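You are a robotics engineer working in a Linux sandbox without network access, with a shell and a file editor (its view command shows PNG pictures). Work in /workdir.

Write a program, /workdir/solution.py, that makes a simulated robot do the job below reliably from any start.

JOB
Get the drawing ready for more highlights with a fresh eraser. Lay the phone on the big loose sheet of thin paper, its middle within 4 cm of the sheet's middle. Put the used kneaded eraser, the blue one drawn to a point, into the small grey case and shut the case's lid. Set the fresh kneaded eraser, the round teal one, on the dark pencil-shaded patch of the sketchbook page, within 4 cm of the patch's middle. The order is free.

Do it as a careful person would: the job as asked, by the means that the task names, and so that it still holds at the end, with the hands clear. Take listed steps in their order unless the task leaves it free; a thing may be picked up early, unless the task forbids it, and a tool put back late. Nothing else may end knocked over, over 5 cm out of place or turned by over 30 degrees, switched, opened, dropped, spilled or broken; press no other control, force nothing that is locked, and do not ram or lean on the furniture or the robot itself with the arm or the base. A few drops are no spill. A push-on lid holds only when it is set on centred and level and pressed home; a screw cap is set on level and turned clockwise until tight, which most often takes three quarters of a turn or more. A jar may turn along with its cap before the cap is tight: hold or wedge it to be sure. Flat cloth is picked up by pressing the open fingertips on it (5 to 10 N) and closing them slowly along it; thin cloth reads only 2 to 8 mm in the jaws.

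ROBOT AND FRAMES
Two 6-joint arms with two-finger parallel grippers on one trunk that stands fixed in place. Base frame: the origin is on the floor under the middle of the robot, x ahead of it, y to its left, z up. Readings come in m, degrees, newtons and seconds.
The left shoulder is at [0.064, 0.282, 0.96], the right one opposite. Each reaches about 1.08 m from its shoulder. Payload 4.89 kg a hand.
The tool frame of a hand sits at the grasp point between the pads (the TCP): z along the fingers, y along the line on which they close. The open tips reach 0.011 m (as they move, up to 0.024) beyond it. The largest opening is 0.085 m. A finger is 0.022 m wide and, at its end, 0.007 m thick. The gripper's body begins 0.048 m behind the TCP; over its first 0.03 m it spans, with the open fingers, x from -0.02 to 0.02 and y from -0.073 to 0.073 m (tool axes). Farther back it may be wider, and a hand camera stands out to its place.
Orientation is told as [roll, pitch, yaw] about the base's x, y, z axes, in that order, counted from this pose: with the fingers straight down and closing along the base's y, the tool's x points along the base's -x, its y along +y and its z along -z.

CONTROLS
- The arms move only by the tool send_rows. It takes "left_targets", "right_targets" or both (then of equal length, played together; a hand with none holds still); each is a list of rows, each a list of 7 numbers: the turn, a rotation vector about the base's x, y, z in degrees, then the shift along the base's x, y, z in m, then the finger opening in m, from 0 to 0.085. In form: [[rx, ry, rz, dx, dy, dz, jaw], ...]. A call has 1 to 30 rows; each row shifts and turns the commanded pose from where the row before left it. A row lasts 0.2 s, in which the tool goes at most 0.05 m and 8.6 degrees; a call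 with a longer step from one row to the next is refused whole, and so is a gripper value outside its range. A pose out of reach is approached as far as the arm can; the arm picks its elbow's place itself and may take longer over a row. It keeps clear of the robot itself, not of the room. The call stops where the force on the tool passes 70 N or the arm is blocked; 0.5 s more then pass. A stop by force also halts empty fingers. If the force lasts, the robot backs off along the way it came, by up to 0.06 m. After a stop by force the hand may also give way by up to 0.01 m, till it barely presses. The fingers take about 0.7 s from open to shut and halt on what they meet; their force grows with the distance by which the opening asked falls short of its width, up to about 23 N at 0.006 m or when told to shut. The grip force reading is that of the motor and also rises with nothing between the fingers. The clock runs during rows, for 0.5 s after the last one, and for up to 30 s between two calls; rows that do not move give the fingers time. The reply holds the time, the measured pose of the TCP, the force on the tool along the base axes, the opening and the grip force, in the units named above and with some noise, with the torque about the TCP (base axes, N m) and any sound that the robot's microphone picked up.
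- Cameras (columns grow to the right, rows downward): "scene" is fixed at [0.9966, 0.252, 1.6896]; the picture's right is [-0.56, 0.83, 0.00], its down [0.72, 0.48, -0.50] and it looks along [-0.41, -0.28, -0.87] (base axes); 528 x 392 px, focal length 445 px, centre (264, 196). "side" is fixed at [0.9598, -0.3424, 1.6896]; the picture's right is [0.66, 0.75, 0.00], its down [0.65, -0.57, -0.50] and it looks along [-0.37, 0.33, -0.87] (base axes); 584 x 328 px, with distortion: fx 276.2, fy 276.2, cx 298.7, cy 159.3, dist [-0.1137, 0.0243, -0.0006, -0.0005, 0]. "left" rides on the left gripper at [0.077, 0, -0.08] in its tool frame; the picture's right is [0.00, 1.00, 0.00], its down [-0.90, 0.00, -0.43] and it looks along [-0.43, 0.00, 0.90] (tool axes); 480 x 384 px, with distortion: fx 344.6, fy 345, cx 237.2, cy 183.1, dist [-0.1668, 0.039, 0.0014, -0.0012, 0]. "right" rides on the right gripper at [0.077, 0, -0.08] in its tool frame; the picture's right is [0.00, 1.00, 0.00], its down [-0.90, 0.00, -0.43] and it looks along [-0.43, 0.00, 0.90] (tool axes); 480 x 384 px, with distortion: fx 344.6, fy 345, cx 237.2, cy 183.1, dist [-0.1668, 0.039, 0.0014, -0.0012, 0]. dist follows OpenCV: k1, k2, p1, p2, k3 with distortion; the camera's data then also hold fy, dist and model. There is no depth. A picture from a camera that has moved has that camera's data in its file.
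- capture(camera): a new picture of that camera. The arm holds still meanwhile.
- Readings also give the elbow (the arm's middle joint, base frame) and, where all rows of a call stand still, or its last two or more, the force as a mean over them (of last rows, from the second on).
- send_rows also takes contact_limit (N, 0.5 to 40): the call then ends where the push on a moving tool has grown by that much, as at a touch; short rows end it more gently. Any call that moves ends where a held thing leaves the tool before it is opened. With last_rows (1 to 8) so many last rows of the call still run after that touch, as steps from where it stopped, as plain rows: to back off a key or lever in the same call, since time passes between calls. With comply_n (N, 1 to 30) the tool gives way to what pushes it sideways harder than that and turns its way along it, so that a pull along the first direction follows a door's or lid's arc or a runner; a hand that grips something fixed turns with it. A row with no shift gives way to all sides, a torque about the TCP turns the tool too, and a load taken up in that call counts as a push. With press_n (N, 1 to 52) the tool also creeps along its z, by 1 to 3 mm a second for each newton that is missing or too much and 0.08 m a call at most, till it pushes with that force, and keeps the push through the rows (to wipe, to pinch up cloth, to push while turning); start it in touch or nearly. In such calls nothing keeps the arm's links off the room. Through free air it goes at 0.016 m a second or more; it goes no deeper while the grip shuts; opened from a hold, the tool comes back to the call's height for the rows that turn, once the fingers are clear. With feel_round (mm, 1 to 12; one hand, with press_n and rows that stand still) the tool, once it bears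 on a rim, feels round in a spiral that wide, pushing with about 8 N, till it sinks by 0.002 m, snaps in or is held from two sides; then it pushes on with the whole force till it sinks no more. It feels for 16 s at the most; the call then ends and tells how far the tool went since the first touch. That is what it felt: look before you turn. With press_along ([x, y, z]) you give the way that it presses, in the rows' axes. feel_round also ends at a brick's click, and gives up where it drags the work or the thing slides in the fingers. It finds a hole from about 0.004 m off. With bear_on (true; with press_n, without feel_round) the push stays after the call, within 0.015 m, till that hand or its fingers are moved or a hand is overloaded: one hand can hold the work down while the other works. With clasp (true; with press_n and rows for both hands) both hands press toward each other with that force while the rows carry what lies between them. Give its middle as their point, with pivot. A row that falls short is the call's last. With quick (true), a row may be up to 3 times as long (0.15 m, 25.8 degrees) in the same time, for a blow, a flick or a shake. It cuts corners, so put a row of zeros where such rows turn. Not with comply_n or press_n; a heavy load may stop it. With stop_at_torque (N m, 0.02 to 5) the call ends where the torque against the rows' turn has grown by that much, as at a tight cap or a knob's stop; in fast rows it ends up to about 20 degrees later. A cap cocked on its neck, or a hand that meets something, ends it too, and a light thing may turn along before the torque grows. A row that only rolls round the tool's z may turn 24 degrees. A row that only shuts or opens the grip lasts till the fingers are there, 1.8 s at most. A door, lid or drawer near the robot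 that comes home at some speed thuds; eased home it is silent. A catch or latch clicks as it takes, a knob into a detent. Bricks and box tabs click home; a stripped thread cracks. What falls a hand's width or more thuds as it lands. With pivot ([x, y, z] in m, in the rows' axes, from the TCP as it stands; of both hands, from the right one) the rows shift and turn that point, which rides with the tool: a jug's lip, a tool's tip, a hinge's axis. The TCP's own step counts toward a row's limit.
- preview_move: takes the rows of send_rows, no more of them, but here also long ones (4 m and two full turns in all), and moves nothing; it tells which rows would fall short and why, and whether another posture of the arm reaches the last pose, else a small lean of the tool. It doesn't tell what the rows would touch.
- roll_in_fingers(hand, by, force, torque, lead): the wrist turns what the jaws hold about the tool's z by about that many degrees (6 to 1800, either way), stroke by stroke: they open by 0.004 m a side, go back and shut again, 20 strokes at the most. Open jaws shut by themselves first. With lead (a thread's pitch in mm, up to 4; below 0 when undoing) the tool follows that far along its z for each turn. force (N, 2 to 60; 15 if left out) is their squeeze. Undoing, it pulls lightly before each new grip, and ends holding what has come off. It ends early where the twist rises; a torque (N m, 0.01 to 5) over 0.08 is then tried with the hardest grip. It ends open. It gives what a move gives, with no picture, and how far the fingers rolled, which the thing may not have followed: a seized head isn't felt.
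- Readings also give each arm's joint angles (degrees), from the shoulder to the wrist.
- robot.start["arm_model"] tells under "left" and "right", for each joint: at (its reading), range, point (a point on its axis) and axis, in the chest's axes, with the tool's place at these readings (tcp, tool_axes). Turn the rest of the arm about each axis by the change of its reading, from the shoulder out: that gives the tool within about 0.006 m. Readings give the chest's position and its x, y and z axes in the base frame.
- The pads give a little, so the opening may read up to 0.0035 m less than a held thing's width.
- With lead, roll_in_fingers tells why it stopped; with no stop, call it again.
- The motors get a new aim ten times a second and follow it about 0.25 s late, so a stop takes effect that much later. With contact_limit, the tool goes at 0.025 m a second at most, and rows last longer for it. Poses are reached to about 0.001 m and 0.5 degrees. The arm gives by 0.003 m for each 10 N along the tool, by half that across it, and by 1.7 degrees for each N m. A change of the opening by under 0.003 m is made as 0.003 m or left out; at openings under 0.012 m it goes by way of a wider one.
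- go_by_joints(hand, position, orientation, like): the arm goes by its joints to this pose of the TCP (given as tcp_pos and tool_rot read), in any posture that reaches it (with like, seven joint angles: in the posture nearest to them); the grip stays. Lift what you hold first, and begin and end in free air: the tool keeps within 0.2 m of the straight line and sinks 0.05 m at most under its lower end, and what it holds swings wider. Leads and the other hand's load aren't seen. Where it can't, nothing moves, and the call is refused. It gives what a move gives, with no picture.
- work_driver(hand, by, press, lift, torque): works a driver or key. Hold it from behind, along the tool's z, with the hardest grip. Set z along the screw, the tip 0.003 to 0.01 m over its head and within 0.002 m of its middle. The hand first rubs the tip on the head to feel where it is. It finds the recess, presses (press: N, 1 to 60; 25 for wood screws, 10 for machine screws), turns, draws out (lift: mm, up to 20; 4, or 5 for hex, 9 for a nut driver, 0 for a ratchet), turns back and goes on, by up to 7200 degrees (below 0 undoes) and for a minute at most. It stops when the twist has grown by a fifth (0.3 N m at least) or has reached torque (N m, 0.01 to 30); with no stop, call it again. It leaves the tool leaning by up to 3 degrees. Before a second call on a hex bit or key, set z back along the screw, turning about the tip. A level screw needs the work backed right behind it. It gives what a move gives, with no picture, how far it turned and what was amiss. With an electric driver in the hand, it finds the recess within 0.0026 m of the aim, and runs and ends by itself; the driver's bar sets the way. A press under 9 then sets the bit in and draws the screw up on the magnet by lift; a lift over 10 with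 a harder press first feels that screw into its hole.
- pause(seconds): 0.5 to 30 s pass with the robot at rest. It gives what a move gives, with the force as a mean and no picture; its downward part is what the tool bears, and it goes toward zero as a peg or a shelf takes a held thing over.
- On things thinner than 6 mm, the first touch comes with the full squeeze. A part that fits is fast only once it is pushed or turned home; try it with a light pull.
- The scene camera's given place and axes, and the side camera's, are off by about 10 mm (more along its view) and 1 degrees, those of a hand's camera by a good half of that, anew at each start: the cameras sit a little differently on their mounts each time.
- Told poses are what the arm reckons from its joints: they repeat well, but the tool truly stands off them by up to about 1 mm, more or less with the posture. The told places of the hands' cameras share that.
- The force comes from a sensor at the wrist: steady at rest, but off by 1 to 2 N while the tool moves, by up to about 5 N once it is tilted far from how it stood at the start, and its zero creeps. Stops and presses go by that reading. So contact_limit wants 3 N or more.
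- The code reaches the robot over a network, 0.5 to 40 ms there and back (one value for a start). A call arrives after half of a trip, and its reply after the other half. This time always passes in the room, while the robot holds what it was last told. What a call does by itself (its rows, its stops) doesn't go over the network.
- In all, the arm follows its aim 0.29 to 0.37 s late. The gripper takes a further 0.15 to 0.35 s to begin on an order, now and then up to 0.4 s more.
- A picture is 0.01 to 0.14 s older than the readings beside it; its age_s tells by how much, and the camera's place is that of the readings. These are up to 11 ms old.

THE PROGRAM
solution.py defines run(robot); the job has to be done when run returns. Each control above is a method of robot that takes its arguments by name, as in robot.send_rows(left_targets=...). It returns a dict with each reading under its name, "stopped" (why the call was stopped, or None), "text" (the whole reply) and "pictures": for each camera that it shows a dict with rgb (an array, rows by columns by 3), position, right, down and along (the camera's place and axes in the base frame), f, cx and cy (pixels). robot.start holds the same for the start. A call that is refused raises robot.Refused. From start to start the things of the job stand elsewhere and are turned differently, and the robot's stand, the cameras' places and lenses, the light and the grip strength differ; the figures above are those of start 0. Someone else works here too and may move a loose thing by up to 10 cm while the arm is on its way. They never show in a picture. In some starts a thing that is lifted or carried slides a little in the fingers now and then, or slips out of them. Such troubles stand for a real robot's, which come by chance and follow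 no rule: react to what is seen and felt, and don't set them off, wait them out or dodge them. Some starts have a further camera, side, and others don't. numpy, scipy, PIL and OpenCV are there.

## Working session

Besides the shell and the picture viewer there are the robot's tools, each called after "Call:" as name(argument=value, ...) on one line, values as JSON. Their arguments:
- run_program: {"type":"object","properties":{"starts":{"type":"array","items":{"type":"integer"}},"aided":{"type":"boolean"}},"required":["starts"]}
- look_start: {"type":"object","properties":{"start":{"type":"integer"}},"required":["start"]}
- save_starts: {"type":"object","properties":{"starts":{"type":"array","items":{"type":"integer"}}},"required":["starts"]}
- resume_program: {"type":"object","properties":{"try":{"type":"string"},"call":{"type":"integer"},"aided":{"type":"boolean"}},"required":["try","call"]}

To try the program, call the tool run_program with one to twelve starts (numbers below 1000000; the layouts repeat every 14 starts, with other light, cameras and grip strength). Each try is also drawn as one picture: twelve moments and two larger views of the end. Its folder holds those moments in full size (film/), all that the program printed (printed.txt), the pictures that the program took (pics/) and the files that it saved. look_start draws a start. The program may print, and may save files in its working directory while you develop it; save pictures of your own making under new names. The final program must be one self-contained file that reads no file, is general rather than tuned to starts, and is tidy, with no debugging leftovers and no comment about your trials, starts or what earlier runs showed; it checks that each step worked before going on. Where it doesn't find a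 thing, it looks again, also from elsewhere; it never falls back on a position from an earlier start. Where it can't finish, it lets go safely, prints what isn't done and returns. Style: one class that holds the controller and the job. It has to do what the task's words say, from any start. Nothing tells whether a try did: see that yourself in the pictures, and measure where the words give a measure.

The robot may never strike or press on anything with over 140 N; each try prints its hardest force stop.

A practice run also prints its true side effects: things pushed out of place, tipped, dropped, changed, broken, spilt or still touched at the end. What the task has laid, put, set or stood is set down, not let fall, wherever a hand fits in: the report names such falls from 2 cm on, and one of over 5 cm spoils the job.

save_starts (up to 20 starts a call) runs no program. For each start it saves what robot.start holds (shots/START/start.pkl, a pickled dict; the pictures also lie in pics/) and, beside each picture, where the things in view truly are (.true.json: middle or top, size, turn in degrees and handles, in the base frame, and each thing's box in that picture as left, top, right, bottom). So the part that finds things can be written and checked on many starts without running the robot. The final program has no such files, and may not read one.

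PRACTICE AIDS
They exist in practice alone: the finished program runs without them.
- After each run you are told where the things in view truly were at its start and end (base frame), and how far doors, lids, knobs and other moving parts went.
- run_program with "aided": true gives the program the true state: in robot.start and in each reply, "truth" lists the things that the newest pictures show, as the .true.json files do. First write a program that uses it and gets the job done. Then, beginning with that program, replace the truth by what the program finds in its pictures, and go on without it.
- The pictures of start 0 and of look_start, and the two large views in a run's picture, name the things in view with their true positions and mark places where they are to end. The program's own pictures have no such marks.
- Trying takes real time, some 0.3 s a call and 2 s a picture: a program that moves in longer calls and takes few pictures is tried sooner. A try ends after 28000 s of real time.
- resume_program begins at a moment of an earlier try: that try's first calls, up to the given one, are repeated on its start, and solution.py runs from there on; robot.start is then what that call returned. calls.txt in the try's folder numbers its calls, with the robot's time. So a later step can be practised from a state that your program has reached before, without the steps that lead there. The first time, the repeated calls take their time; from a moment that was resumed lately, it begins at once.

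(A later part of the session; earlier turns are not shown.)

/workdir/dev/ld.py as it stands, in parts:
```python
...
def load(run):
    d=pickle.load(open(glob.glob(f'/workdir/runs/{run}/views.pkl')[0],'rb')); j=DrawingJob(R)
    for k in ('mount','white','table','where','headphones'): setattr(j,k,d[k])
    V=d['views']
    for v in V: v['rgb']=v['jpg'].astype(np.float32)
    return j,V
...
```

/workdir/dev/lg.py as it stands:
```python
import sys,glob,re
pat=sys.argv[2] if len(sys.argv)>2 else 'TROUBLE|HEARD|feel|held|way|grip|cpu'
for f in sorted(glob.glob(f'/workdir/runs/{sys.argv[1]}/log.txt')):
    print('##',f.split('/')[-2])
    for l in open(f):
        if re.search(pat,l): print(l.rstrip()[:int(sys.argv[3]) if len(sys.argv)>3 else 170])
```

```bash
cd /workdir; sed -n 480,1000p dev/core.py
```

```text
                shown = np.minimum(outer[..., 2], inner[..., 2]) > 0.98
                total[k] += shown * self.evidence(name, inner[..., 0], outer[..., 0], inner[..., 1], outer[..., 1])
                seen[k] += shown
        return (total + 0.003) / (seen + 0.01)

    def sweep(self, name, views, centre, half, lid=LID_OPEN):
        """Tries a thing's outline at all places and turns in a square, and returns the three best poses."""
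        cell = 0.002 if name == "case" else 0.003
        yaws = {"sheet": np.arange(0, 180, 1.5), "phone": np.arange(0, 180, 4),
                "patch": np.arange(0, 360, 4), "case": np.arange(0, 360, 7.5)}[name]
        marks = self.edge_marks(name, lid)
        cells, margin = round(half / cell), int(np.hypot(marks[:, 0], marks[:, 1]).max() / cell) + 2
        maps = {z: self.edge_maps(name, views, centre, cells + margin, cell, z) for z in set(marks[:, 2])}
        size = 2 * cells + 1
        scores = np.zeros((len(yaws), size, size), np.float32)
        for score, yaw in zip(scores, yaws):
            spots = np.round(marks[:, :2] @ self.turn(yaw, 2).T / cell).astype(int) + margin
            for (col, row), (z, outward) in zip(spots, marks[:, 2:]):
                score += maps[z][round((outward + yaw) / 22.5) % 16, row:row + size, col:col + size]
        poses = []
        for _ in range(3):
            k, row, col = np.unravel_index(scores.argmax(), scores.shape)
            pose = [centre[0] + (col - cells) * cell, centre[1] + (row - cells) * cell, yaws[k]]
            poses.append(np.array(pose + [lid] if name == "case" else pose))
            scores[np.arange(k - 4, k + 5) % len(yaws), max(row - 7, 0):row + 8, max(col - 7, 0):col + 8] = 0
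        return poses

    def silhouette(self, name, pose, view):
        """Points round a thing as a view shows it: their weights on its corners, their pixels and their normals."""
        parts = self.solids(name, pose)
        corners = np.vstack(parts)
        flat = [self.project(view, part).astype(np.float32) for part in parts]
        hulls = [cv2.convexHull(pixels, returnPoints=False).ravel() for pixels in flat]
        unit = np.eye(len(corners))
        owners, mixes, sides = [], [], []
        for owner, hull in enumerate(hulls):
            ring = hull + sum(map(len, parts[:owner]))
            for a, b in zip(ring, np.roll(ring, -1)):
                count = int(np.linalg.norm(corners[a] - corners[b]) / (0.008 if name in ("sheet", "patch") else 0.003))
                mixes += [unit[a] + (unit[b] - unit[a]) * (k + 0.5) / count for k in range(count)]
                sides += [corners[b] - corners[a]] * count
                owners += [owner] * count
        mixes, sides = np.reshape(mixes, (-1, len(corners))), np.reshape(sides, (-1, 3))
        pixels = self.project(view, mixes @ corners)
        tangents = self.project(view, mixes @ corners + 0.01 * sides) - pixels
        normals = tangents[:, ::-1] * [1, -1] / (np.linalg.norm(tangents, axis=1, keepdims=True) + 1e-9)
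        outer = [all(cv2.pointPolygonTest(flat[k][hull], tuple(map(float, pixel)), True) < -2
                     for k, hull in enumerate(hulls) if k != owner) for owner, pixel in zip(owners, pixels + 2 * normals)]
        return mixes[outer], pixels[outer], normals[outer]

    def snap(self, name, view, pixels, normals, reach):
        """Moves outline pixels along their normals onto the picture's edges: which show, where, and how clearly."""
        count = int(2 * max(reach, 2)) + 5
        steps = np.arange(-count, count + 1) * 0.5
        lines = pixels[:, None] + steps[None, :, None] * normals[:, None]
        shown = self.sample(view["free"], lines).min(1) > 0.98
        channel = np.ascontiguousarray(view["colour"][..., 1 if name in ("phone", "patch") else 2])
        light, cloth, level = (self.sample(image, lines) for image in (view["light"], view["cloth"], channel))
        clear = self.evidence(name, light[:, :-10], light[:, 10:], cloth[:, :-10], cloth[:, 10:])
        slope = abs(level[:, 7:-3] - level[:, 3:-7])
        best = (slope * (0.05 + clear) * np.exp(-0.7 * (steps[5:-5] / steps[-6]) ** 2))[:, 1:-1].argmax(1) + 1
        line = np.arange(len(best))
        before, peak, after = (slope[line, best + k] for k in (-1, 0, 1))
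        fine = np.clip((after - before) / (2 * np.maximum(2 * peak - before - after, 1e-6)), -1, 1)
        return shown, pixels + (steps[best + 5] + 0.5 * fine)[:, None] * normals, clear[line, best]

    def refine(self, name, views, pose, reaches=(0.008, 0.004, 0.002)):
        """Fits a thing's outline to the pictures. Returns its pose and how much of the outline they bear out."""
        spread = np.array([0.01, 0.01, 5, 4][:len(pose)] + [0.3])

        def gaps(guess):
            corners = np.vstack(self.solids(name, guess[:-1]))
            return np.concatenate([(((self.project(view, mixes @ corners) - found) * normals).sum(1) + guess[-1]) / slack
                                   for view, mixes, found, normals, slack in edges])

        def misfit(guess):
            gap = gaps(guess)
            return np.r_[np.sign(gap) * np.sqrt(weights * np.log1p(gap * gap)), (guess - start) / spread]

        for reach in reaches:
            edges, weights, whole = [], [], 0
            for view in views:
                mixes, pixels, normals = self.silhouette(name, pose, view)
                whole += len(pixels) / len(views)
                if len(pixels) >= 5:
                    scale = view["lens"][0, 0] / np.linalg.norm(view["place"] - [pose[0], pose[1], self.table])
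                    shown, found, clear = self.snap(name, view, pixels, normals, reach * scale)
                    slack = 3.0 if name in ("sheet", "patch") else max(0.8, 0.0006 * scale)
                    edges.append((view, mixes[shown], found[shown], normals[shown], slack))
                    weights = np.r_[weights, clear[shown]]
            if len(weights) < 10:
                return pose, 0.0
            start = np.r_[pose, 0]
            best = least_squares(misfit, start, x_scale=spread, max_nfev=25, xtol=1e-4, ftol=1e-4).x
            pose = best[:-1]
        return pose, np.sum(weights * (abs(gaps(best)) < 2)) / max(len(weights), 0.5 * whole)

    def paleness(self, views, pose):
        """How much paler the screen is at the end away from the phone's keys than at the opposite corner."""
        block = np.array([[(x, y, PAPER + PHONE[2]) for y in np.linspace(0.023, 0.032, 5)]
                          for x in np.linspace(-0.064, -0.035, 10)])
        means = []
        for yaw in (pose[2], pose[2] + 180):
            points = block @ self.turn(yaw).T + [pose[0], pose[1], self.table]
            light, free = (np.array([self.sample(view[layer], self.project(view, points)) for view in views])
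                           for layer in ("light", "free"))
            means.append(np.sum(light * free) / max(free.sum(), 1))
        return means[0] - means[1]

    def fit_shape(self, name, views, centre, half):
        """The pose of a thing of known shape in a square round the centre, or None."""
        guesses = self.sweep(name, views, centre, half)
        if name == "case" and self.lid_pushed:
            guesses += [pose + [0, 0, flip, 0] for pose in self.sweep(name, views, centre, half, 0.0) for flip in (0, 180)]
            guesses += [np.r_[self.where[name][:3], lid] for lid in (0, 45, 70, 95)]
        pose, fit = max((self.refine(name, views, guess) for guess in guesses), key=lambda result: result[1])
        if name == "phone":
            paleness = self.paleness(views, pose)
            pose[2] += 180 * (paleness < 0)
            fit *= abs(paleness) > 0.2
        return pose if fit >= LEAST_FIT[name] else None

    # ----------------------------------------------- the erasers, by their hue

    @staticmethod
    def putty(name, view):
        """Where a view shows the colour of this eraser, and the view's blue-green tint."""
        red, green, blue = cv2.split(np.log(cv2.GaussianBlur(view["colour"], (0, 0), 0.7)))
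        tint = green - red - 0.35 * (blue - green)
        low, high = ERASERS[name]["tints"]
        mask = ((tint > low) & (tint < high) & (green - red > 0.1) & (green > -2.4)
                & (blue - green > ERASERS[name]["blue"]) & (blue - green < 0.2))
        disc = cv2.getStructuringElement(cv2.MORPH_ELLIPSE, (5, 5))
        return cv2.morphologyEx(mask.astype(np.uint8), cv2.MORPH_OPEN, disc) * (view["between"] > 0), tint

    def blobs(self, name, view, height):
        """The patches of an eraser's colour in a view, as they would lie at this height over the table."""
        mask, tint = self.putty(name, view)
        found = []
        for contour in cv2.findContours(mask, cv2.RETR_EXTERNAL, cv2.CHAIN_APPROX_NONE)[0]:
            if cv2.contourArea(contour) < 30:
                continue
            rim = self.on_level(self.camera(view), self.rays(view, contour[:, 0]), self.table + height)
            hull = cv2.convexHull((1000 * rim).astype(np.float32))
            moments = cv2.moments(hull)
            if moments["m00"] < 100:
                continue
            inertia = np.array([[moments["mu20"], moments["mu11"]], [moments["mu11"], moments["mu02"]]])
            spread, axes = np.linalg.eigh(inertia / moments["m00"])
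            x, y = axes[:, 1]
            skew = np.dot([moments[key] for key in ("mu30", "mu21", "mu12", "mu03")],
                          [x ** 3, 3 * x * x * y, 3 * x * y * y, y ** 3])
            inside = cv2.drawContours(np.zeros_like(mask), [contour], 0, 1, -1) > 0
            found.append({"pose": np.r_[np.array([moments["m10"], moments["m01"]]) / moments["m00"] / 1000,
                                        np.degrees(np.arctan2(y, x)) + 180 * (skew < 0)],
                          "traits": np.r_[np.median(tint[inside]), 4 * np.sqrt(spread[::-1]) / 1000],
                          "ragged": 1 - cv2.contourArea(contour) / cv2.contourArea(cv2.convexHull(contour)),
                          "outline": hull[:, 0] / 1000})
        return found

    def fit_eraser(self, name, views, centre, half):
        """The pose of an eraser in a square round the centre, its yaw toward its thinner end; or None."""
        def misfit(blob, kind=name):
            odd = (blob["traits"] - ERASERS[kind]["usual"]) / ERASERS[kind]["spread"]
            return odd @ odd + (blob["ragged"] / 0.1) ** 2

        blobs = [blob for view in views for blob in self.blobs(name, view, 0.011)
                 if max(abs(blob["pose"][:2] - centre[:2])) < half
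                 and misfit(blob) <= min(18, *(misfit(blob, kind) for kind in ERASERS))
                 and (self.headphones is None or self.apart(blob["pose"], self.headphones) > HEADPHONES_RADIUS)]
        return min(blobs, key=misfit)["pose"] if blobs else None

    def shows_eraser(self, name, spot, height):
        """Whether the last view shows an eraser's colour round a spot at this height over the table."""
        steps = np.linspace(-0.005, 0.005, 7)
        points = np.array([[(spot[0] + x, spot[1] + y, self.table + height) for x in steps] for y in steps])
        return self.sample(self.putty(name, self.view)[0], self.project(self.view, points)).mean() > 0.6

    def held_outline(self):
        """The outline of the used eraser between the fingers in the last view, from the TCP in the hand's yaw."""
        pose = self.view["pose"]
        for blob in self.blobs("used eraser", self.view, self.tip_height(pose) + 0.005):
            if self.apart(blob["pose"], pose) < 0.016 and blob["traits"][1] > 0.03:
                outline = (blob["outline"] - pose[:2]) @ self.turn(pose[5], 2)
                toward_point = self.turn(self.where["used eraser"][2] - self.taken_from[5], 2)[:, 0]
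                blackened_point = outline[np.argmax(outline @ toward_point)] + 0.003 * toward_point
                return np.vstack([outline, blackened_point])
        raise RuntimeError("the used eraser does not sit between the fingers")

    def fit_headphones(self, views):
        """The middle of the headphones, the one tall thing that is in the way, by their lime padding; or None."""
        centre, cell, cells = WORK_AREA[0], 0.003, 170
        plan = np.zeros((2 * cells + 1, 2 * cells + 1), np.uint8)
        for view in views:
            red, green, blue = cv2.split(cv2.GaussianBlur(view["colour"], (0, 0), 1.5))
            lime = ((green > 0.98 * red) & (blue < 0.45 * green) & (green > 0.3)) * view["free"]
            plan |= self.plan_view(view, lime, centre, cells, cell, self.table + 0.05) > 0.5
        rows, cols = np.nonzero(cv2.morphologyEx(plan, cv2.MORPH_OPEN, np.ones((5, 5), np.uint8)))
        if len(rows) < 100:
            return None
        points = (np.c_[cols, rows] - cells) * cell + centre
        points = points[np.linalg.norm(points - np.median(points, axis=0), axis=1) < 0.16]
        return (points.min(0) + points.max(0)) / 2 if len(points) else None

    # --------------------------------------------------------------- searching

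    def detect(self, name, views, centre, half):
        """Seeks a thing in these views and notes its pose. Returns whether it showed."""
        pose = (self.fit_eraser if name in ERASERS else self.fit_shape)(name, views, centre, half)
        if pose is not None:
            self.where[name] = pose
        return pose is not None

    def survey(self, *names):
        """Looks over the whole table with both hands, from other places each time, for these things."""
        self.rise()
        self.jaw = dict.fromkeys(HANDS, WIDE_OPEN)
        yaw, shift = ((0, [0, 0]), (25, [0.04, -0.05]), (-25, [-0.04, 0.04]))[self.surveys % 3]
        self.surveys += 1
        views = []
        for left, right, distance, pitch in (([0.42, 0.27], [0.42, -0.15], 0.45, 20), ([0.78, 0.25], [0.76, -0.15], 0.48, 5)):
            views += self.look_with_both({"left": self.aimed(np.add(left, shift), distance, yaw, pitch),
                                          "right": self.aimed(np.add(right, shift), distance, yaw, pitch)})
        self.travel({hand: [REST[hand]] for hand in HANDS if hand != self.hand})
        for hand in HANDS:
            self.white.setdefault(hand, self.white_of([view for view in views if view["hand"] == hand]))
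        views = [self.develop(view) for view in views]
        self.headphones = self.fit_headphones(views)
        return all([self.detect(name, views, *WORK_AREA) for name in names])

    @staticmethod
    def white_of(views):
        """The colour in which a camera shows white paper."""
        colours = np.vstack([cv2.blur(view["rgb"], (5, 5))[::4, ::4].reshape(-1, 3) for view in views])
        greys = colours[(colours.min(1) > 0.62 * colours.max(1)) & (colours.max(1) > 60) & (colours.max(1) < 245)]
        greys = greys[greys[:, 1] >= np.percentile(greys[:, 1], 65)]
        return np.median(greys / greys[:, 1:2], 0) * np.median(greys[:, 1])

    def look_closely(self, name):
        """Looks at a thing where it was last seen, and once more if it lies off that. Returns whether it showed."""
        for _ in range(3):
            last = self.where[name]
            yaw = self.bearing(last)
            if name in ("phone", "used eraser"):
                yaw = self.nearest(last[2], yaw, 180)
            if not self.detect(name, [self.look_at(last, VIEW_RANGE[name], yaw)], last, 0.13):
                return False
            if self.apart(self.where[name], last) < 0.025:
                return True
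        return False

    def find(self, name):
        """A thing's pose from a close look, sought from farther off and then over the whole table if need be."""
        if name in self.where:
            if self.look_closely(name):
                return self.where[name]
            last = self.where[name]
            for swing in (35, -35):
                view = self.look_at(last, VIEW_RANGE[name] + 0.12, self.bearing(last) + swing)
                if self.detect(name, [view], last, 0.22) and self.look_closely(name):
                    return self.where[name]
        if not self.load and self.survey(name) and self.look_closely(name):
            return self.where[name]
        raise RuntimeError(f"the {name} is nowhere to be seen")

    def unmoved(self, name):
        """Whether a new picture, from where the hand is, still shows a thing where it was last seen.

        The fingers and their shadow can spoil that picture, so its doubt no longer counts
        once a close look has found the thing in the same place again.
        """
        view, last = self.look(), self.where[name]
        if name in ERASERS:
            shown = self.shows_eraser(name, last, 0.014)
        else:
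            pose, fit = self.refine(name, [view], last, (0.004, 0.002))
            shown = fit > 0.5 and self.apart(pose, last) < 0.006
        doubted = self.doubted.get(name, last)
        if shown or (doubted is not last and self.apart(doubted, last) < 0.003):
            return True
        self.doubted[name] = last
        return False

    # ---------------------------------------------------------------- handling

    def reach_round(self, name, spot, yaw, opening, closed):
        """Lowers the open fingers round a thing, feels for the surface and backs off far enough to close them."""
        self.jaw[self.hand] = opening
        above = self.upright(spot, yaw)
        self.move(above, self.at_height(above, LOW), step=0.02)
        if not self.unmoved(name):
            raise RuntimeError(f"the {name} has been moved")
        if not self.feel(self.at_height(above, -0.004), force=4.0) or self.tip_height(self.pose()) > PAPER + 0.004:
            raise RuntimeError(f"the fingers did not come down beside the {name}")
        above[2] = self.pose()[2] + self.tip_reach(closed) - self.tip_reach(opening) + 0.002
        self.move(above)
        if not self.unmoved(name):
            raise RuntimeError(f"the {name} is not between the fingers")
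        self.load, self.taken_from = name, above

    def holding(self):
        """Whether the load is still in the fingers: the phone by its width, an eraser by sight or by the squeeze."""
        if self.load == "phone":
            return abs(self.state[f"{self.hand}_width"] - PHONE[1]) < 0.004
        pose = self.look()["pose"]
        seen = self.shows_eraser(self.load, pose, self.tip_height(pose) + 0.01)
        return seen or self.state[f"{self.hand}_grasp_force"] > 1.2

    def lift(self, height):
        self.rise(height, step=0.008)
        if not self.holding():
            raise RuntimeError(f"the {self.load} did not come up")

    def take_phone(self):
        """Takes the phone by its long sides, a little off its middle so as to spare the keys."""
        phone = self.find("phone")
        spot = phone[:2] + self.turn(phone[2], 2) @ [-0.012, 0]
        self.reach_round("phone", spot, self.nearest(phone[2], self.bearing(spot), 180), WIDE_OPEN, PHONE[1])
        self.grip(PHONE[1] - 0.007)
        self.lift(0.03)

    def take_eraser(self, name, attempt):
        """Takes an eraser across its length, squeezing the soft stuff only lightly."""
        eraser = self.find(name)
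        yaw = eraser[2] if name == "used eraser" else self.bearing(eraser) + 60 * attempt
        opening, squeeze = ERASERS[name]["opening"], ERASERS[name]["squeeze"]
        self.reach_round(name, eraser, self.nearest(yaw, self.bearing(eraser), 180), opening, squeeze)
        while squeeze > 0.011:
            self.grip(squeeze)
            squeeze -= 0.0031
            if self.state[f"{self.hand}_grasp_force"] > 2.0:
                break
        self.lift(LOW)

    def release(self, gap):
        """Opens the fingers by a gap and draws them up."""
        self.where[self.load] = np.r_[self.pose()[:2], self.pose()[5]]
        self.grip(min(self.jaw[self.hand] + gap, WIDE_OPEN))
        self.load = None
        self.rise(LOW, step=0.005)
        self.rise()

    def set_down(self):
        """Lowers the load until it rests, and lets go."""
        self.feel(self.at_height(self.pose(), -0.002))
        self.release(0.015)

    def recover(self):
        """After a mishap, puts back what the hand still holds and lifts the hand clear."""
        if self.load and self.holding():
            self.rise(HIGH if self.load == "used eraser" else LOW)
            back = self.at_height(self.taken_from, self.tip_height(self.pose()))
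            self.send({self.hand: self.rows(self.hand, self.route(self.pose(), back, 0.05), 0.03)})
            self.set_down()
        elif self.load:
            self.release(0.015)
        self.rise()

    # ----------------------------------------------------------------- the job

    def eraser_stowed(self):
        """Whether the used eraser lies in the case, or lay in it when the lid was pushed."""
        if not self.lid_pushed:
            self.choose_hand("used eraser", "case")
            case = self.find("case")
            floor = np.stack(np.meshgrid(np.arange(-26, 27), np.arange(-21, 22), [0]), -1)[:, :, 0] / 1000
            pixels = self.project(self.view, floor @ self.turn(case[2]).T + [case[0], case[1], self.table + 0.014])
            tint = self.sample(cv2.GaussianBlur(self.putty("used eraser", self.view)[1], (0, 0), 1.5), pixels)
            self.stowed = bool(np.percentile(tint, 85) > 0.215)
        return self.stowed

    def way_into_case(self, outline):
        """The pose over the case that leaves the held eraser and the fingers most room from its walls."""
        case = self.where["case"]
        reach = self.jaw[self.hand] / 2 + 0.014
        points = np.vstack([outline, [(x, y) for x in (-0.0085, 0.0085) for y in (-reach, reach)]])
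        choices = []
        for twist in np.r_[48:68:2, 114:134:2, 228:248:2, 294:314:2]:
            turned = points @ self.turn(twist, 2).T
            room = np.min(CASE_INSIDE - np.ptp(turned, axis=0)) / 2
            spot = case[:2] - self.turn(case[2], 2) @ (turned.min(0) + turned.max(0)) / 2
            yaw = self.nearest(case[2] + twist, self.bearing(case))
            awkward = 0.003 * (twist > 180) + 0.01 * (abs(yaw - self.bearing(case)) > 140)
            detour = 0.00001 * abs(yaw - self.pose()[5])
            choices.append((awkward + detour - room, self.at_height(np.r_[spot, 0, 0, 0, yaw], HIGH)))
        for _, pose in sorted(choices, key=lambda choice: choice[0]):
            if self.reachable(pose, self.at_height(pose, 0)):
                return pose
        raise RuntimeError("the case is out of reach")

    def stow_eraser(self, attempt):
        """Carries the used eraser low over the table, up past the lid, and sets it on the case's floor."""
        self.take_eraser("used eraser", attempt)
        above = self.way_into_case(self.held_outline())
        self.move(*[self.at_height(pose, np.interp(self.apart(pose, above), (0.11, 0.17), (HIGH, LOW)))
                    for pose in self.route(self.pose(), above, 0.05)])
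        for retry in range(4):
            if retry or not self.unmoved("case"):
                self.find("case")
            above = self.way_into_case(self.held_outline())
            self.move(above, self.at_height(above, LOW), step=0.02)
            if not self.unmoved("case"):
                continue
            self.feel(self.at_height(above, -0.003))
            if self.tip_height(self.pose()) < 0.013:
                self.move(self.pose() + [0, 0, 0.001, 0, 0, 0])
                self.release(0.005)
                return
        raise RuntimeError("the used eraser would not go into the case")

    def lid_shut(self):
        """Whether the lid has been felt to lie on the rim and is seen to stay there."""
        self.choose_hand("case")
        return self.find("case")[3] < 10 and self.lid_pressed

    def shut_lid(self, attempt):
        """Pushes the lid over from behind with the closed fingertips and eases it down onto the rim."""
        case = self.where["case"]
        self.jaw[self.hand] = 0.0
        for askew in sorted(range(-160, 181, 20), key=abs):
            yaw = self.nearest(case[2] + 90 + askew, self.bearing(case))
            path = [self.at_height(np.r_[case[:2] + self.turn(case[2], 2) @ [0, behind], 0, 0, 0, yaw], height)
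                    for behind, height in ((0.08, HIGH), (0.08, 0.062), (0.025, 0.062), (0.01, 0.06),
                                           (-0.002, 0.048), (-0.008, 0.038), (-0.01, 0.034), (-0.01, 0.018))]
            if abs(yaw - self.bearing(case)) < 145 and self.reachable(*path):
                break
        else:
            raise RuntimeError("the lid is out of reach")
        self.move(path[0])
        if self.feel(path[1], force=4.0, step=0.005) or (abs(askew) <= 60 and not self.unmoved("case")):
            raise RuntimeError("the fingers did not get behind the lid")
        self.lid_pushed, self.lid_pressed = True, False
        self.feel(*path[2:-1], force=4.0, step=0.005)
        touched = self.feel(path[-1], force=4.0, step=0.0005)
        self.lid_pressed = touched and -0.003 < self.tip_height(self.pose()) - CASE[2] < PAPER + 0.003
        self.rise()

    def phone_laid(self):
        """Whether the phone lies in the middle of the sheet."""
        self.choose_hand("phone", "sheet")
        sheet = self.find("sheet")
        return self.detect("phone", [self.view], sheet, 0.2) and self.apart(self.where["phone"], sheet) < 0.025

    def lay_phone(self, attempt):
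        self.take_phone()
        offset = self.pose()[:2] - self.where["phone"][:2]
        goal = self.upright(self.where["sheet"][:2] + offset, self.pose()[5])
        self.move(*self.route(self.pose(), self.at_height(goal, 0.03), 0.09), step=0.02)
        self.set_down()

    def eraser_set(self):
        """Whether the fresh eraser sits in the middle of the shaded patch."""
        self.choose_hand("fresh eraser", "patch")
        middle = self.find("patch")
        return self.detect("fresh eraser", [self.view], middle, 0.12) and self.apart(self.where["fresh eraser"], middle) < 0.02

    def set_eraser(self, attempt):
        self.take_eraser("fresh eraser", attempt)
        goal = self.upright(self.where["patch"], self.bearing(self.where["patch"]))
        self.move(*self.route(self.pose(), self.at_height(goal, LOW), 0.05), step=0.03)
        self.set_down()

    def tried(self, action, *arguments):
        """What an action returns; or None, with the hand empty and clear, if it went wrong."""
        try:
            return action(*arguments)
        except (RuntimeError, ValueError, self.robot.Refused) as trouble:
            print(f"Setback: {trouble}")
        for _ in range(2):
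            try:
                return self.recover()
            except (RuntimeError, ValueError, self.robot.Refused) as trouble:
                print(f"Setback while getting clear: {trouble}")
        return None

    def prepare(self):
        self.calibrate()
        self.survey(*VIEW_RANGE)
        return True

    def run(self):
        """Works at each step until it is seen to be done, and goes over them all until none needs more."""
        steps = {"the used eraser is not in the case": (self.eraser_stowed, self.stow_eraser),
                 "the case's lid is not shut": (self.lid_shut, self.shut_lid),
                 "the phone is not in the middle of the sheet": (self.phone_laid, self.lay_phone),
                 "the fresh eraser is not on the shaded patch": (self.eraser_set, self.set_eraser)}
        done, attempts = dict.fromkeys(steps, False), dict.fromkeys(steps, 0)
        busy = self.tried(self.prepare) or self.tried(self.prepare)
        while busy:
            busy = False
            for lack, (check, action) in steps.items():
                if action == self.shut_lid and not self.stowed:
                    continue
                while not (seen := self.tried(check)) and attempts[lack] < ATTEMPTS:
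                    if seen is not None:
                        self.tried(action, attempts[lack])
                    attempts[lack] += 1
                    busy = True
                done[lack] = bool(seen)
        self.tried(self.park)
        lacking = [lack for lack in steps if not done[lack]]
        print("Not done: " + "; ".join(lacking) + "." if lacking else "All done.")


def run(robot):
    DrawingJob(robot).run()
```

```bash
cd /workdir; cat dev/debug.py; python3 dev/lg.py '015*' 'TROUBLE|HEARD|Setback' 250
```

```text
# ======== development only ========
import pickle as _pk, traceback as _tb, time as _tm
NAMES={'phone':'mobile phone','case':'eraser case','used eraser':'pointed kneaded eraser','fresh eraser':'round kneaded eraser'}
def _f(a,k=1000,n=1): return '['+' '.join(f'{x*k:.{n}f}' for x in np.ravel(a))+']'
class Spy:
    def __init__(s,r,job): s._r=r; s._j=job; s.start=r.start; s.Refused=r.Refused; s.n=0
    def __getattr__(s,k):
        f=getattr(s._r,k)
        def g(**kw):
            rep=f(**kw); s.n+=1
            for t in rep.get('truth') or []: s._j.T[t['name']]=t
            if 'heard' in rep.get('text',''): s._j.log('HEARD',rep['text'][rep['text'].index('heard'):][:60].split('\n')[0])
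            if k=='preview_move' and 'fall short' in rep['text']: s._j.log('preview',rep['text'][:150])
            return rep
        return g
class Dbg(DrawingJob):
    def __init__(s,robot):
        s.T={}; s.lines=[]; s.views=[]; s.fits=[]
        super().__init__(Spy(robot,s))
    def log(s,*a): s.lines.append(f"{s.state['time_s']:6.1f} #{s.robot.n} "+' '.join(map(str,a)))
    def err(s,name,pose):
        t=s.T.get(NAMES.get(name))
        if t is None or pose is None: return ''
        e=f" err {_f(pose[:2]-t['centre'][:2])}"
        if 'yaw' in t: e+=f" {s.nearest(pose[2]-t['yaw']-90*(name=='phone'),0):.1f}"
        return e
    def capture(s,hand):
        v=super().capture(hand); v['T']=dict(s.T); v['n']=s.robot.n
        s.views.append({**v,'jpg':v['rgb'].astype(np.uint8),'rgb':None}); return v
    def refine(s,*a,**k):
        r=super().refine(*a,**k); s.fits.append(r); return r
    def detect(s,name,views,centre,half):
        s.fits=[]; ok=super().detect(name,views,centre,half); p=s.where[name] if ok else None
        extra=' q '+_f(sorted([f[1] for f in s.fits])[::-1][:3],1,2) if s.fits else ''
        if name in ERASERS: extra=' '.join(_f(b['traits']*[100,1000,1000],1,0)+f"{b['ragged']:.2f}" for v in views for b in s.blobs(name,v,0.011) if ok and s.apart(b['pose'],p)<0.012)
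        s.log('detect',name,s.hand[0],len(views),None if p is None else _f(p[:2],1,3)+_f(p[2:],1,0),s.err(name,p),extra); return ok
    def unmoved(s,name):
        s.fits=[]; ok=super().unmoved(name); last=s.where[name]
        if s.fits: x=f"q {s.fits[0][1]:.2f} d {_f(s.fits[0][0][:2]-last[:2])} {_f(s.fits[0][0][2:]-last[2:],1)}"+s.err(name,s.fits[0][0])
        else: x=' '.join(_f(b['pose'][:2]-last[:2])+_f(b['traits'][1:]) for b in s.blobs(name,s.view,0.012) if s.apart(b['pose'],last)<0.03)
        s.log('unmoved',name,ok,x); return ok
    def held_outline(s):
        o=super().held_outline()
        if s.view.get('logged') is None:
            s.view['logged']=1; t=s.T.get(NAMES[s.load]); p=s.view['pose']
            s.log('held',None if o is None else _f(o.min(0))+_f(o.max(0)),'F',s.state[s.hand+'_grasp_force'],'true '+_f((np.array(t['centre'])-p[:3])@s.turn(p[5])) if t else '')
        return o
    def feel(s,*a,**k):
        r=super().feel(*a,**k); st=s.state['stopped']
        s.log('feel',r,f"tips {s.tip_height(s.pose())*1000:.1f} lean {_f(s.pose()[3:5],1,0)} yaw {s.pose()[5]:.0f}",'' if not st or 'changed by as much' in st else st); return r
    def grip(s,o):
        super().grip(o); s.log('grip',f'{o*1000:.1f}',s.state[s.hand+'_width'],s.state[s.hand+'_grasp_force'])
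    def way_into_case(s,o):
        p=super().way_into_case(o); s.log('way twist',f"{(p[5]-s.where['case'][2])%360:.0f} yaw {p[5]:.0f} off",_f((p[:2]-s.where['case'][:2])@s.turn(s.where['case'][2],2))); return p
    def fit_mount(s,views,c):
        r=super().fit_mount(views,c); s.log('mount',views[0]['hand'],r,_f(np.degrees(s.mount[views[0]['hand']][:3]),1,2),_f(s.mount[views[0]['hand']][3:]),f'{s.table:.4f}'); return r
    def tried(s,action,*a):
        def g(*a):
            try: r=action(*a)
            except Exception as e:
                s.log('TROUBLE',action.__name__,repr(e)[:260],'' if isinstance(e,RuntimeError) else _tb.format_exc()[-900:]); raise
            s.log('==',action.__name__,r); return r
        return super().tried(g,*a)
def run(robot):
    j=Dbg(robot); t=_tm.process_time()
    try: j.run()
    finally:
        j.log('cpu',round(_tm.process_time()-t),'pictures',len(j.views))
        open('log.txt','w').write('\n'.join(j.lines)+'\n')
        _pk.dump(dict(views=j.views,mount=j.mount,white=j.white,table=j.table,where=j.where,headphones=j.headphones),open('views.pkl','wb'))
## 015_start101
  87.9 #63 HEARD heard: thud
## 015_start102
  91.1 #65 HEARD heard: thud
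## 015_start103
  88.6 #64 HEARD heard: thud
## 015_start104
  83.2 #63 HEARD heard: thud
 107.0 #79 TROUBLE lay_phone RuntimeError('the phone is not between the fingers')
## 015_start105
 124.6 #84 TROUBLE lay_phone RuntimeError('stopped in row 14 (right hand): the held thing left the tool; the commanded pose is now the measured one')
## 015_start106
  91.3 #63 HEARD heard: thud
## 015_start107
 100.7 #65 HEARD heard: thud
## 015_start108
  57.4 #39 TROUBLE stow_eraser RuntimeError('stopped in row 7 (right hand): the held thing left the tool; the commanded pose is now the measured one')
```

```bash
cd /workdir; cat runs/015_start105/log.txt | cut -c1-200 | tail -60; cat runs/015_start105/printed.txt
```

```text
  74.4 #51 == stow_eraser None
  78.5 #54 detect case r 1 [0.352 0.109][200 120]  err [0.0 0.4] -0.8  q [1.00 0.45 0.35]
  78.5 #54 == eraser_stowed True
  80.1 #57 detect case r 1 [0.352 0.109][200 120]  err [-0.2 -0.0] -0.7  q [1.00 0.45 0.36]
  80.1 #57 == lid_shut False
  87.2 #60 feel False tips 62.4 lean [0 0] yaw -70 
  87.2 #61 unmoved case True q 0.99 d [2.1 1.2] [-0.1 -0.1] err [1.8 1.2] -0.8
  92.7 #62 feel False tips 34.5 lean [0 0] yaw -70 
  96.7 #63 feel True tips 28.2 lean [0 0] yaw -70 
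  98.4 #64 == shut_lid None
 103.3 #67 detect case r 1 [0.352 0.110][200 0]  err [-0.4 0.1] -0.7  q [1.00 1.00 1.00]
 103.3 #67 == lid_shut True
 103.3 #68 preview right hand would fall short: row 4, 5 (row 4: joint 3 at its end (1 is at the shoulder); short by 0.035 m and 2.0 degrees; no clear posture reaches th
 108.0 #71 detect sheet r 1 [0.812 -0.044][175]   q [0.87 0.61 0.55]
 108.0 #71 detect phone r 1 [0.698 -0.081][357]  err [-1.0 2.6] -1.6  q [0.99 0.73 0.63]
 108.0 #71 == phone_laid False
 110.4 #74 detect phone r 1 [0.699 -0.084][358]  err [-0.1 0.1] -1.0  q [0.78 0.51 0.51]
 112.9 #77 unmoved phone True q 0.79 d [0.4 -0.3] [-0.5] err [0.4 -0.2] -1.6
 116.5 #78 feel True tips 6.0 lean [0 0] yaw -2 
 117.8 #80 unmoved phone True q 0.79 d [0.1 -0.4] [-0.6] err [0.0 -0.3] -1.6
 119.7 #81 grip 70.5 0.0788 40.0
 124.6 #84 TROUBLE lay_phone RuntimeError('stopped in row 14 (right hand): the held thing left the tool; the commanded pose is now the measured one') 
 126.5 #85 grip 85.0 0.0851 0.0
 129.7 #88 preview right hand would fall short: row 2, 3 (row 2: joint 3 at its end (1 is at the shoulder); short by 0.04 m and 6.0 degrees; no clear posture reaches the
 132.2 #91 detect sheet r 1 [0.813 -0.044][175]   q [0.87 0.61 0.61]
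 132.2 #91 detect phone r 1 [0.800 -0.047][357]  err [-0.4 0.7] -1.0  q [0.98 0.63 0.62]
 132.2 #91 == phone_laid True
 136.5 #93 preview left hand would fall short: row 6, 7 (row 6: joint 3 at its end (1 is at the shoulder); short by 0.008 m and 1.0 degrees; no clear posture reaches the
 136.5 #94 preview left hand would fall short: row 7 (row 7: joint 3 at its end (1 is at the shoulder); short by 0.024 m and 1.0 degrees; no clear posture reaches the la
 136.5 #95 preview left hand would fall short: row 6, 7 (row 6: joint 3 at its end (1 is at the shoulder); short by 0.008 m and 1.0 degrees; no clear posture reaches the
 136.5 #96 preview left hand would fall short: row 7 (row 7: joint 3 at its end (1 is at the shoulder); short by 0.024 m and 1.0 degrees; no clear posture reaches the la
 141.5 #99 detect patch l 1 [0.701 -0.217][357]   q [0.99 0.52 0.51]
 141.5 #99 detect fresh eraser l 1 None  
 141.5 #99 == eraser_set False
 141.5 #100 preview left hand would fall short: row 3, 4 (row 3: joint 3 at its end (1 is at the shoulder); short by 0.034 m and 3.0 degrees; no clear posture reaches the
 144.9 #103 detect fresh eraser l 1 [0.897 0.179][44]  err [0.5 0.6] [45 29 26]0.02
 147.1 #106 unmoved fresh eraser True [0.3 -0.3][30.6 28.2]
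 150.9 #107 feel True tips 3.6 lean [-0 -0] yaw -16 
 152.2 #109 unmoved fresh eraser True [1.1 -0.5][32.0 29.9]
 154.2 #110 grip 27.0 0.0275 0.8
 155.9 #111 grip 23.9 0.0232 2.9
 158.0 #114 preview left hand would fall short: row 4 (row 4: joint 3 at its end (1 is at the shoulder); short by 0.013 m and 1.0 degrees; another posture of the arm reac
 166.3 #117 feel True tips 8.9 lean [-3 -3] yaw -45 
 168.2 #118 grip 38.9 0.0389 0.0
 172.4 #120 == set_eraser None
 181.0 #124 detect patch r 1 [0.700 -0.216][355]   q [1.00 0.67 0.66]
 181.0 #124 detect fresh eraser r 1 [0.703 -0.217][139]  err [-0.2 0.8] [45 31 27]0.03
 181.0 #124 == eraser_set True
 181.0 #124 == eraser_stowed True
 184.8 #127 detect case r 1 [0.351 0.110][200 -0]  err [-0.5 -0.1] -0.8  q [1.00 1.00 1.00]
 184.8 #127 == lid_shut True
 184.8 #128 preview right hand would fall short: row 4, 5 (row 4: joint 3 at its end (1 is at the shoulder); short by 0.031 m and 2.0 degrees; no clear posture reaches th
 189.5 #131 detect sheet r 1 [0.813 -0.045][175]   q [0.86 0.62 0.61]
 189.5 #131 detect phone r 1 [0.800 -0.048][357]  err [-0.1 0.4] -1.0  q [0.98 0.62 0.61]
 189.5 #131 == phone_laid True
 191.8 #134 detect patch r 1 [0.700 -0.216][355]   q [1.00 0.70 0.67]
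 191.8 #134 detect fresh eraser r 1 [0.703 -0.217][140]  err [-0.0 1.1] [45 31 27]0.03
 191.8 #134 == eraser_set True
 195.4 #135 == park None
 195.4 #135 cpu 15 pictures 41
Setback: stopped in row 14 (right hand): the held thing left the tool; the commanded pose is now the measured one
All done.
```

View /workdir/runs/015_start105/film.png

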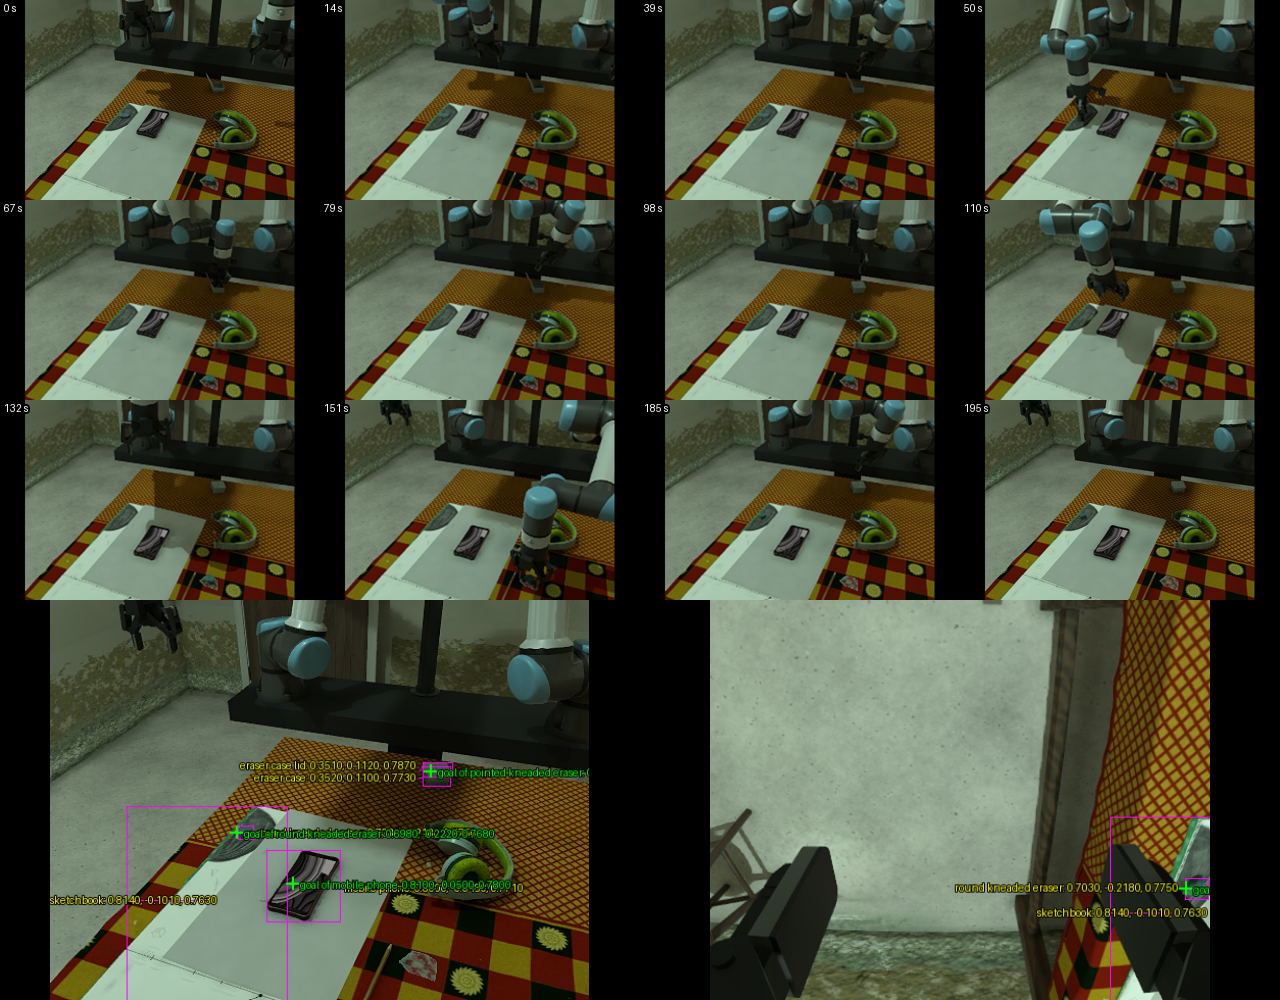

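```bash
cd /workdir; cat runs/015_start108/log.txt | cut -c1-200 | grep -v preview | head -70; ls runs/015_start108; cat shots/0/*scene*.true.json | head -120
```

```text
  17.3 #18 mount left True [-0.12 0.21 0.85] [1.1 0.2 1.0] 0.7602
  17.3 #18 mount right True [-0.21 0.85 0.32] [0.4 1.4 -15.2] 0.7592
  32.9 #25 detect sheet r 4 [0.813 -0.044][176]   q [0.88 0.63 0.49]
  32.9 #25 detect patch r 4 [0.700 -0.216][357]   q [0.99 0.66 0.54]
  32.9 #25 detect phone r 4 [0.699 -0.084][359]  err [-0.4 0.3] -0.0  q [0.98 0.62 0.61]
  32.9 #25 detect case r 4 [0.457 0.223][186 120]  err [1.2 -0.5] -0.4  q [0.97 0.51 0.45]
  32.9 #25 detect used eraser r 4 [0.696 -0.214][118]  err [1.2 1.8] [27 44 23]0.05 [28 43 22]0.04
  32.9 #25 detect fresh eraser r 4 [0.894 0.180][48]  err [-1.5 1.0] [42 26 25]0.04 [44 30 22]0.05
  32.9 #25 == prepare True
  39.7 #28 detect case r 1 [0.455 0.223][186 120]  err [-0.7 -0.1] 0.1  q [1.00 0.47 0.40]
  39.7 #28 == eraser_stowed False
  44.7 #31 detect used eraser r 1 [0.696 -0.215][113]  err [0.8 1.1] [26 45 23]0.07
  47.3 #34 unmoved used eraser True [-0.6 0.3][44.6 23.4]
  51.0 #35 feel True tips 5.8 lean [0 -0] yaw -68 
  52.3 #37 unmoved used eraser True [0.1 -0.4][46.0 23.3]
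  54.3 #38 grip 18.0 0.0187 2.5
  57.4 #39 TROUBLE stow_eraser RuntimeError('stopped in row 7 (right hand): the held thing left the tool; the commanded pose is now the measured one') 
  59.3 #41 grip 33.0 0.0335 0.1
  65.9 #45 detect case r 1 [0.455 0.223][186 120]  err [-0.8 0.1] 0.1  q [1.00 0.59 0.41]
  65.9 #45 == eraser_stowed False
  71.2 #48 detect used eraser r 1 [0.702 -0.214][118]  err [0.1 1.0] [27 47 21]0.06
  73.6 #51 unmoved used eraser True [-0.0 -0.6][48.6 20.5]
  77.2 #52 feel True tips 5.9 lean [-0 -0] yaw -62 
  78.5 #54 unmoved used eraser True [0.1 -1.0][49.7 20.5]
  80.6 #55 grip 18.0 0.0179 0.1
  82.5 #56 grip 14.9 0.0156 3.6
  84.6 #58 held [-27.1 -6.4][22.6 6.0] F 1.7 true [1.3 0.0 -19.4]
  84.6 #59 way twist 132 yaw -42 off [0.0 0.6]
  90.3 #61 unmoved case True q 0.89 d [0.5 -0.2] [-0.2 -0.1] err [-0.3 -0.2] -0.1
  90.3 #61 held [-26.0 -6.5][23.5 5.7] F 1.9 true [1.4 -0.6 -19.4]
  90.3 #62 way twist 128 yaw -46 off [-0.0 -0.3]
  92.3 #64 unmoved case True q 0.75 d [0.8 -0.5] [-0.2 0.6] err [0.0 -0.4] -0.1
  96.2 #65 feel True tips 3.8 lean [-0 -0] yaw -46 
  99.3 #67 grip 19.9 0.0199 0.2
 103.7 #69 == stow_eraser None
 108.0 #72 detect case r 1 [0.455 0.223][186 120]  err [-0.6 -0.0] 0.1  q [1.00 0.55 0.41]
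 108.0 #72 == eraser_stowed True
 109.7 #75 detect case r 1 [0.455 0.223][186 120]  err [-0.6 0.1] 0.1  q [1.00 0.49 0.41]
 109.7 #75 == lid_shut False
 117.3 #78 feel False tips 62.2 lean [0 -0] yaw -84 
 117.3 #79 unmoved case True q 1.00 d [0.2 -0.1] [0.1 -0.1] err [-0.4 0.0] 0.2
 122.7 #80 feel False tips 34.2 lean [-0 0] yaw -84 
 126.4 #81 feel True tips 28.8 lean [-0 0] yaw -84 
 128.1 #82 == shut_lid None
 133.4 #85 detect case r 1 [0.456 0.224][186 -1]  err [-0.4 0.5] 0.2  q [1.00 1.00 1.00]
 133.4 #85 == lid_shut True
 138.1 #89 detect sheet r 1 [0.812 -0.044][176]   q [0.87 0.67 0.55]
 138.1 #89 detect phone r 1 [0.698 -0.084][359]  err [-0.8 0.2] -0.4  q [1.00 0.70 0.64]
 138.1 #89 == phone_laid False
 140.5 #92 detect phone r 1 [0.698 -0.084][-1]  err [-0.8 -0.2] -0.1  q [0.86 0.54 0.49]
 143.1 #95 unmoved phone True q 0.85 d [1.4 0.1] [-0.4] err [0.6 -0.2] -0.4
 146.7 #96 feel True tips 6.6 lean [0 -0] yaw -1 
 147.9 #98 unmoved phone True q 0.85 d [1.4 0.3] [-0.5] err [0.6 0.0] -0.6
 149.9 #99 grip 70.5 0.0788 22.4
 157.8 #103 feel True tips 7.0 lean [-0 -0] yaw -1 
 159.5 #104 grip 85.0 0.085 0.0
 163.7 #106 == lay_phone None
 166.2 #110 detect sheet r 1 [0.812 -0.044][176]   q [0.87 0.65 0.62]
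 166.2 #110 detect phone r 1 [0.813 -0.044][358]  err [-0.4 0.6] -0.5  q [0.99 0.63 0.61]
 166.2 #110 == phone_laid True
 175.7 #118 detect patch l 1 [0.701 -0.217][357]   q [0.99 0.80 0.50]
 175.7 #118 detect fresh eraser l 1 None  
 175.7 #118 == eraser_set False
 179.2 #122 detect fresh eraser l 1 [0.896 0.178][39]  err [-0.3 -0.6] [44 28 26]0.03
 181.4 #125 unmoved fresh eraser True [-0.2 0.3][30.2 28.0]
 185.3 #126 feel True tips 1.5 lean [0 0] yaw -16 
 186.6 #128 unmoved fresh eraser True [-0.1 -0.6][33.1 30.0]
 188.6 #129 grip 27.0 0.0277 0.5
 190.5 #130 grip 23.9 0.0246 2.8
 201.2 #136 feel True tips 6.5 lean [-3 -4] yaw -45 
calls.txt
film
film.png
log.txt
pics
printed.txt
solution.py
views.pklcat: 'shots/0/*scene*.true.json': No such file or directory
```

```bash
cd /workdir; for s in 101 104 107; do grep -B4 -A2 HEARD runs/015_start$s/log.txt | cut -c1-150; echo; done; python3 dev/lg.py '01[45]*' 'unmoved (case|phone)' 120 | awk '{print $4,$5,$7,$9,$10,$11,$12}' | grep -v '^ ' | sort -k1,1 -k3,3n | awk '$3<0.75'; cat dev/ed.py
```

```text
  75.5 #57 == lid_shut False
  82.4 #60 feel False tips 62.1 lean [-0 -0] yaw -91 
  82.4 #61 unmoved case True q 0.98 d [-0.8 0.2] [-0.0 -0.0] err [-0.1 -0.3] 0.1
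  87.9 #62 feel False tips 34.3 lean [0 0] yaw -91 
  87.9 #63 HEARD heard: thud
  91.7 #63 feel True tips 28.7 lean [0 0] yaw -91 
  93.3 #64 == shut_lid None

  72.5 #57 == lid_shut False
  77.9 #60 feel False tips 61.7 lean [-0 0] yaw 133 
  77.9 #61 unmoved case True q 0.55 d [-0.8 -1.4] [0.3 0.4] err [-0.8 -1.3] 0.6
  83.2 #62 feel False tips 34.4 lean [0 0] yaw 133 
  83.2 #63 HEARD heard: thud
  87.1 #63 feel True tips 28.2 lean [0 0] yaw 134 
  88.7 #64 == shut_lid None

  86.4 #59 == lid_shut False
  94.5 #62 feel False tips 61.2 lean [-0 -0] yaw 194 
  94.5 #63 unmoved case True q 0.92 d [-0.7 -0.0] [0.3 -0.7] err [-0.5 0.4] 1.0
 100.7 #64 feel False tips 35.0 lean [-0 0] yaw 194 
 100.7 #65 HEARD heard: thud
 105.0 #65 feel True tips 28.3 lean [-0 0] yaw 194 
 106.6 #66 == shut_lid None

case True 0.52 [0.4 -1.2] [0.2 1.2]
case True 0.55 [-0.8 -1.4] [0.3 0.4]
case True 0.61 [0.2 -1.5] [-0.1 0.6]
case True 0.66 [-0.7 -0.5] [-0.1 0.5]
case True 0.68 [0.3 -4.1] [-4.0 -1.9]
case True 0.69 [-0.6 0.3] [1.0 -2.0]
case True 0.69 [0.4 -0.7] [-0.1 1.8]
case True 0.74 [-0.3 1.0] [0.2 3.1]
case True 0.74 [0.4 -0.6] [0.4 1.5]
phone False 0.33 [-3.3 -34.7] [0.6] err
phone True 0.33 [-3.6 -35.6] [0.6] err
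phone False 0.35 [-0.3 -0.1] [-0.2] err
phone False 0.37 [-0.1 0.2] [-0.2] err
phone False 0.38 [0.0 -0.2] [0.1] err
phone False 0.38 [0.5 -0.2] [-0.2] err
phone True 0.42 [-0.0 -0.1] [-0.1] err
phone True 0.44 [-0.4 0.4] [-0.0] err
phone True 0.53 [-0.3 0.5] [-0.2] err
phone True 0.54 [-0.5 0.2] [-0.1] err
phone True 0.54 [-0.5 0.8] [-0.2] err
phone True 0.54 [0.8 -0.4] [0.4] err
phone True 0.55 [-0.3 0.5] [-0.3] err
phone True 0.55 [0.8 -0.1] [0.2] err
phone True 0.57 [0.3 0.2] [-0.5] err
phone True 0.58 [1.1 0.0] [-0.7] err
phone True 0.61 [0.7 4.3] [-0.6] err
phone True 0.63 [1.0 0.2] [0.1] err
phone True 0.64 [0.5 1.2] [-0.2] err
phone True 0.64 [1.0 0.1] [-0.1] err
phone False 0.66 [1.1 8.3] [-0.6] err
phone True 0.67 [0.2 0.1] [0.5] err
phone True 0.69 [0.5 0.5] [-0.5] err
phone True 0.70 [0.8 -0.2] [0.7] err
phone True 0.71 [1.2 -0.2] [-0.3] err
phone True 0.74 [0.5 0.8] [-0.3] err
class Ed:
    def __init__(s,f='core.py'): s.f=f; s.t=open(f).read()
    def __call__(s,a,b):
        assert s.t.count(a)==1,(s.t.count(a),a)
        s.t=s.t.replace(a,b)
    def between(s,a,b,new):
        assert s.t.count(a)==1,(s.t.count(a),a); i=s.t.index(a); k=s.t.index(b,i+1)
        s.t=s.t[:i]+new+s.t[k:]
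    def save(s): open(s.f,'w').write(s.t)
```

```bash
cd /workdir/dev; cat > moves.py <<'EOF'
import sys,glob,pickle,numpy as np
for f in sorted(glob.glob(f'/workdir/runs/{sys.argv[1]}/views.pkl')):
    d=pickle.load(open(f,'rb')); last={}; out=[]
    for v in d['views']:
        for n,t in v['T'].items():
            if 'centre' not in t: continue
            c=np.array(t['centre'])
            if n in last and np.linalg.norm(c-last[n][0])>0.006 and 'lid' not in n:
                out.append(f"{n.split()[0]}:{last[n][1]}-{v['n']} {np.linalg.norm(c-last[n][0])*100:.1f}cm")
            if n not in last or t is not last[n][2]: last[n]=(c,v['n'],t)
    print(f.split('/')[-2],' | '.join(out))
EOF
python3 moves.py '01[1-5]*'
```

```text
Traceback (most recent call last):
  File "/workdir/dev/moves.py", line 4, in <module>
    for v in d['views']:
             ~^^^^^^^^^
TypeError: tuple indices must be integers or slices, not str
```

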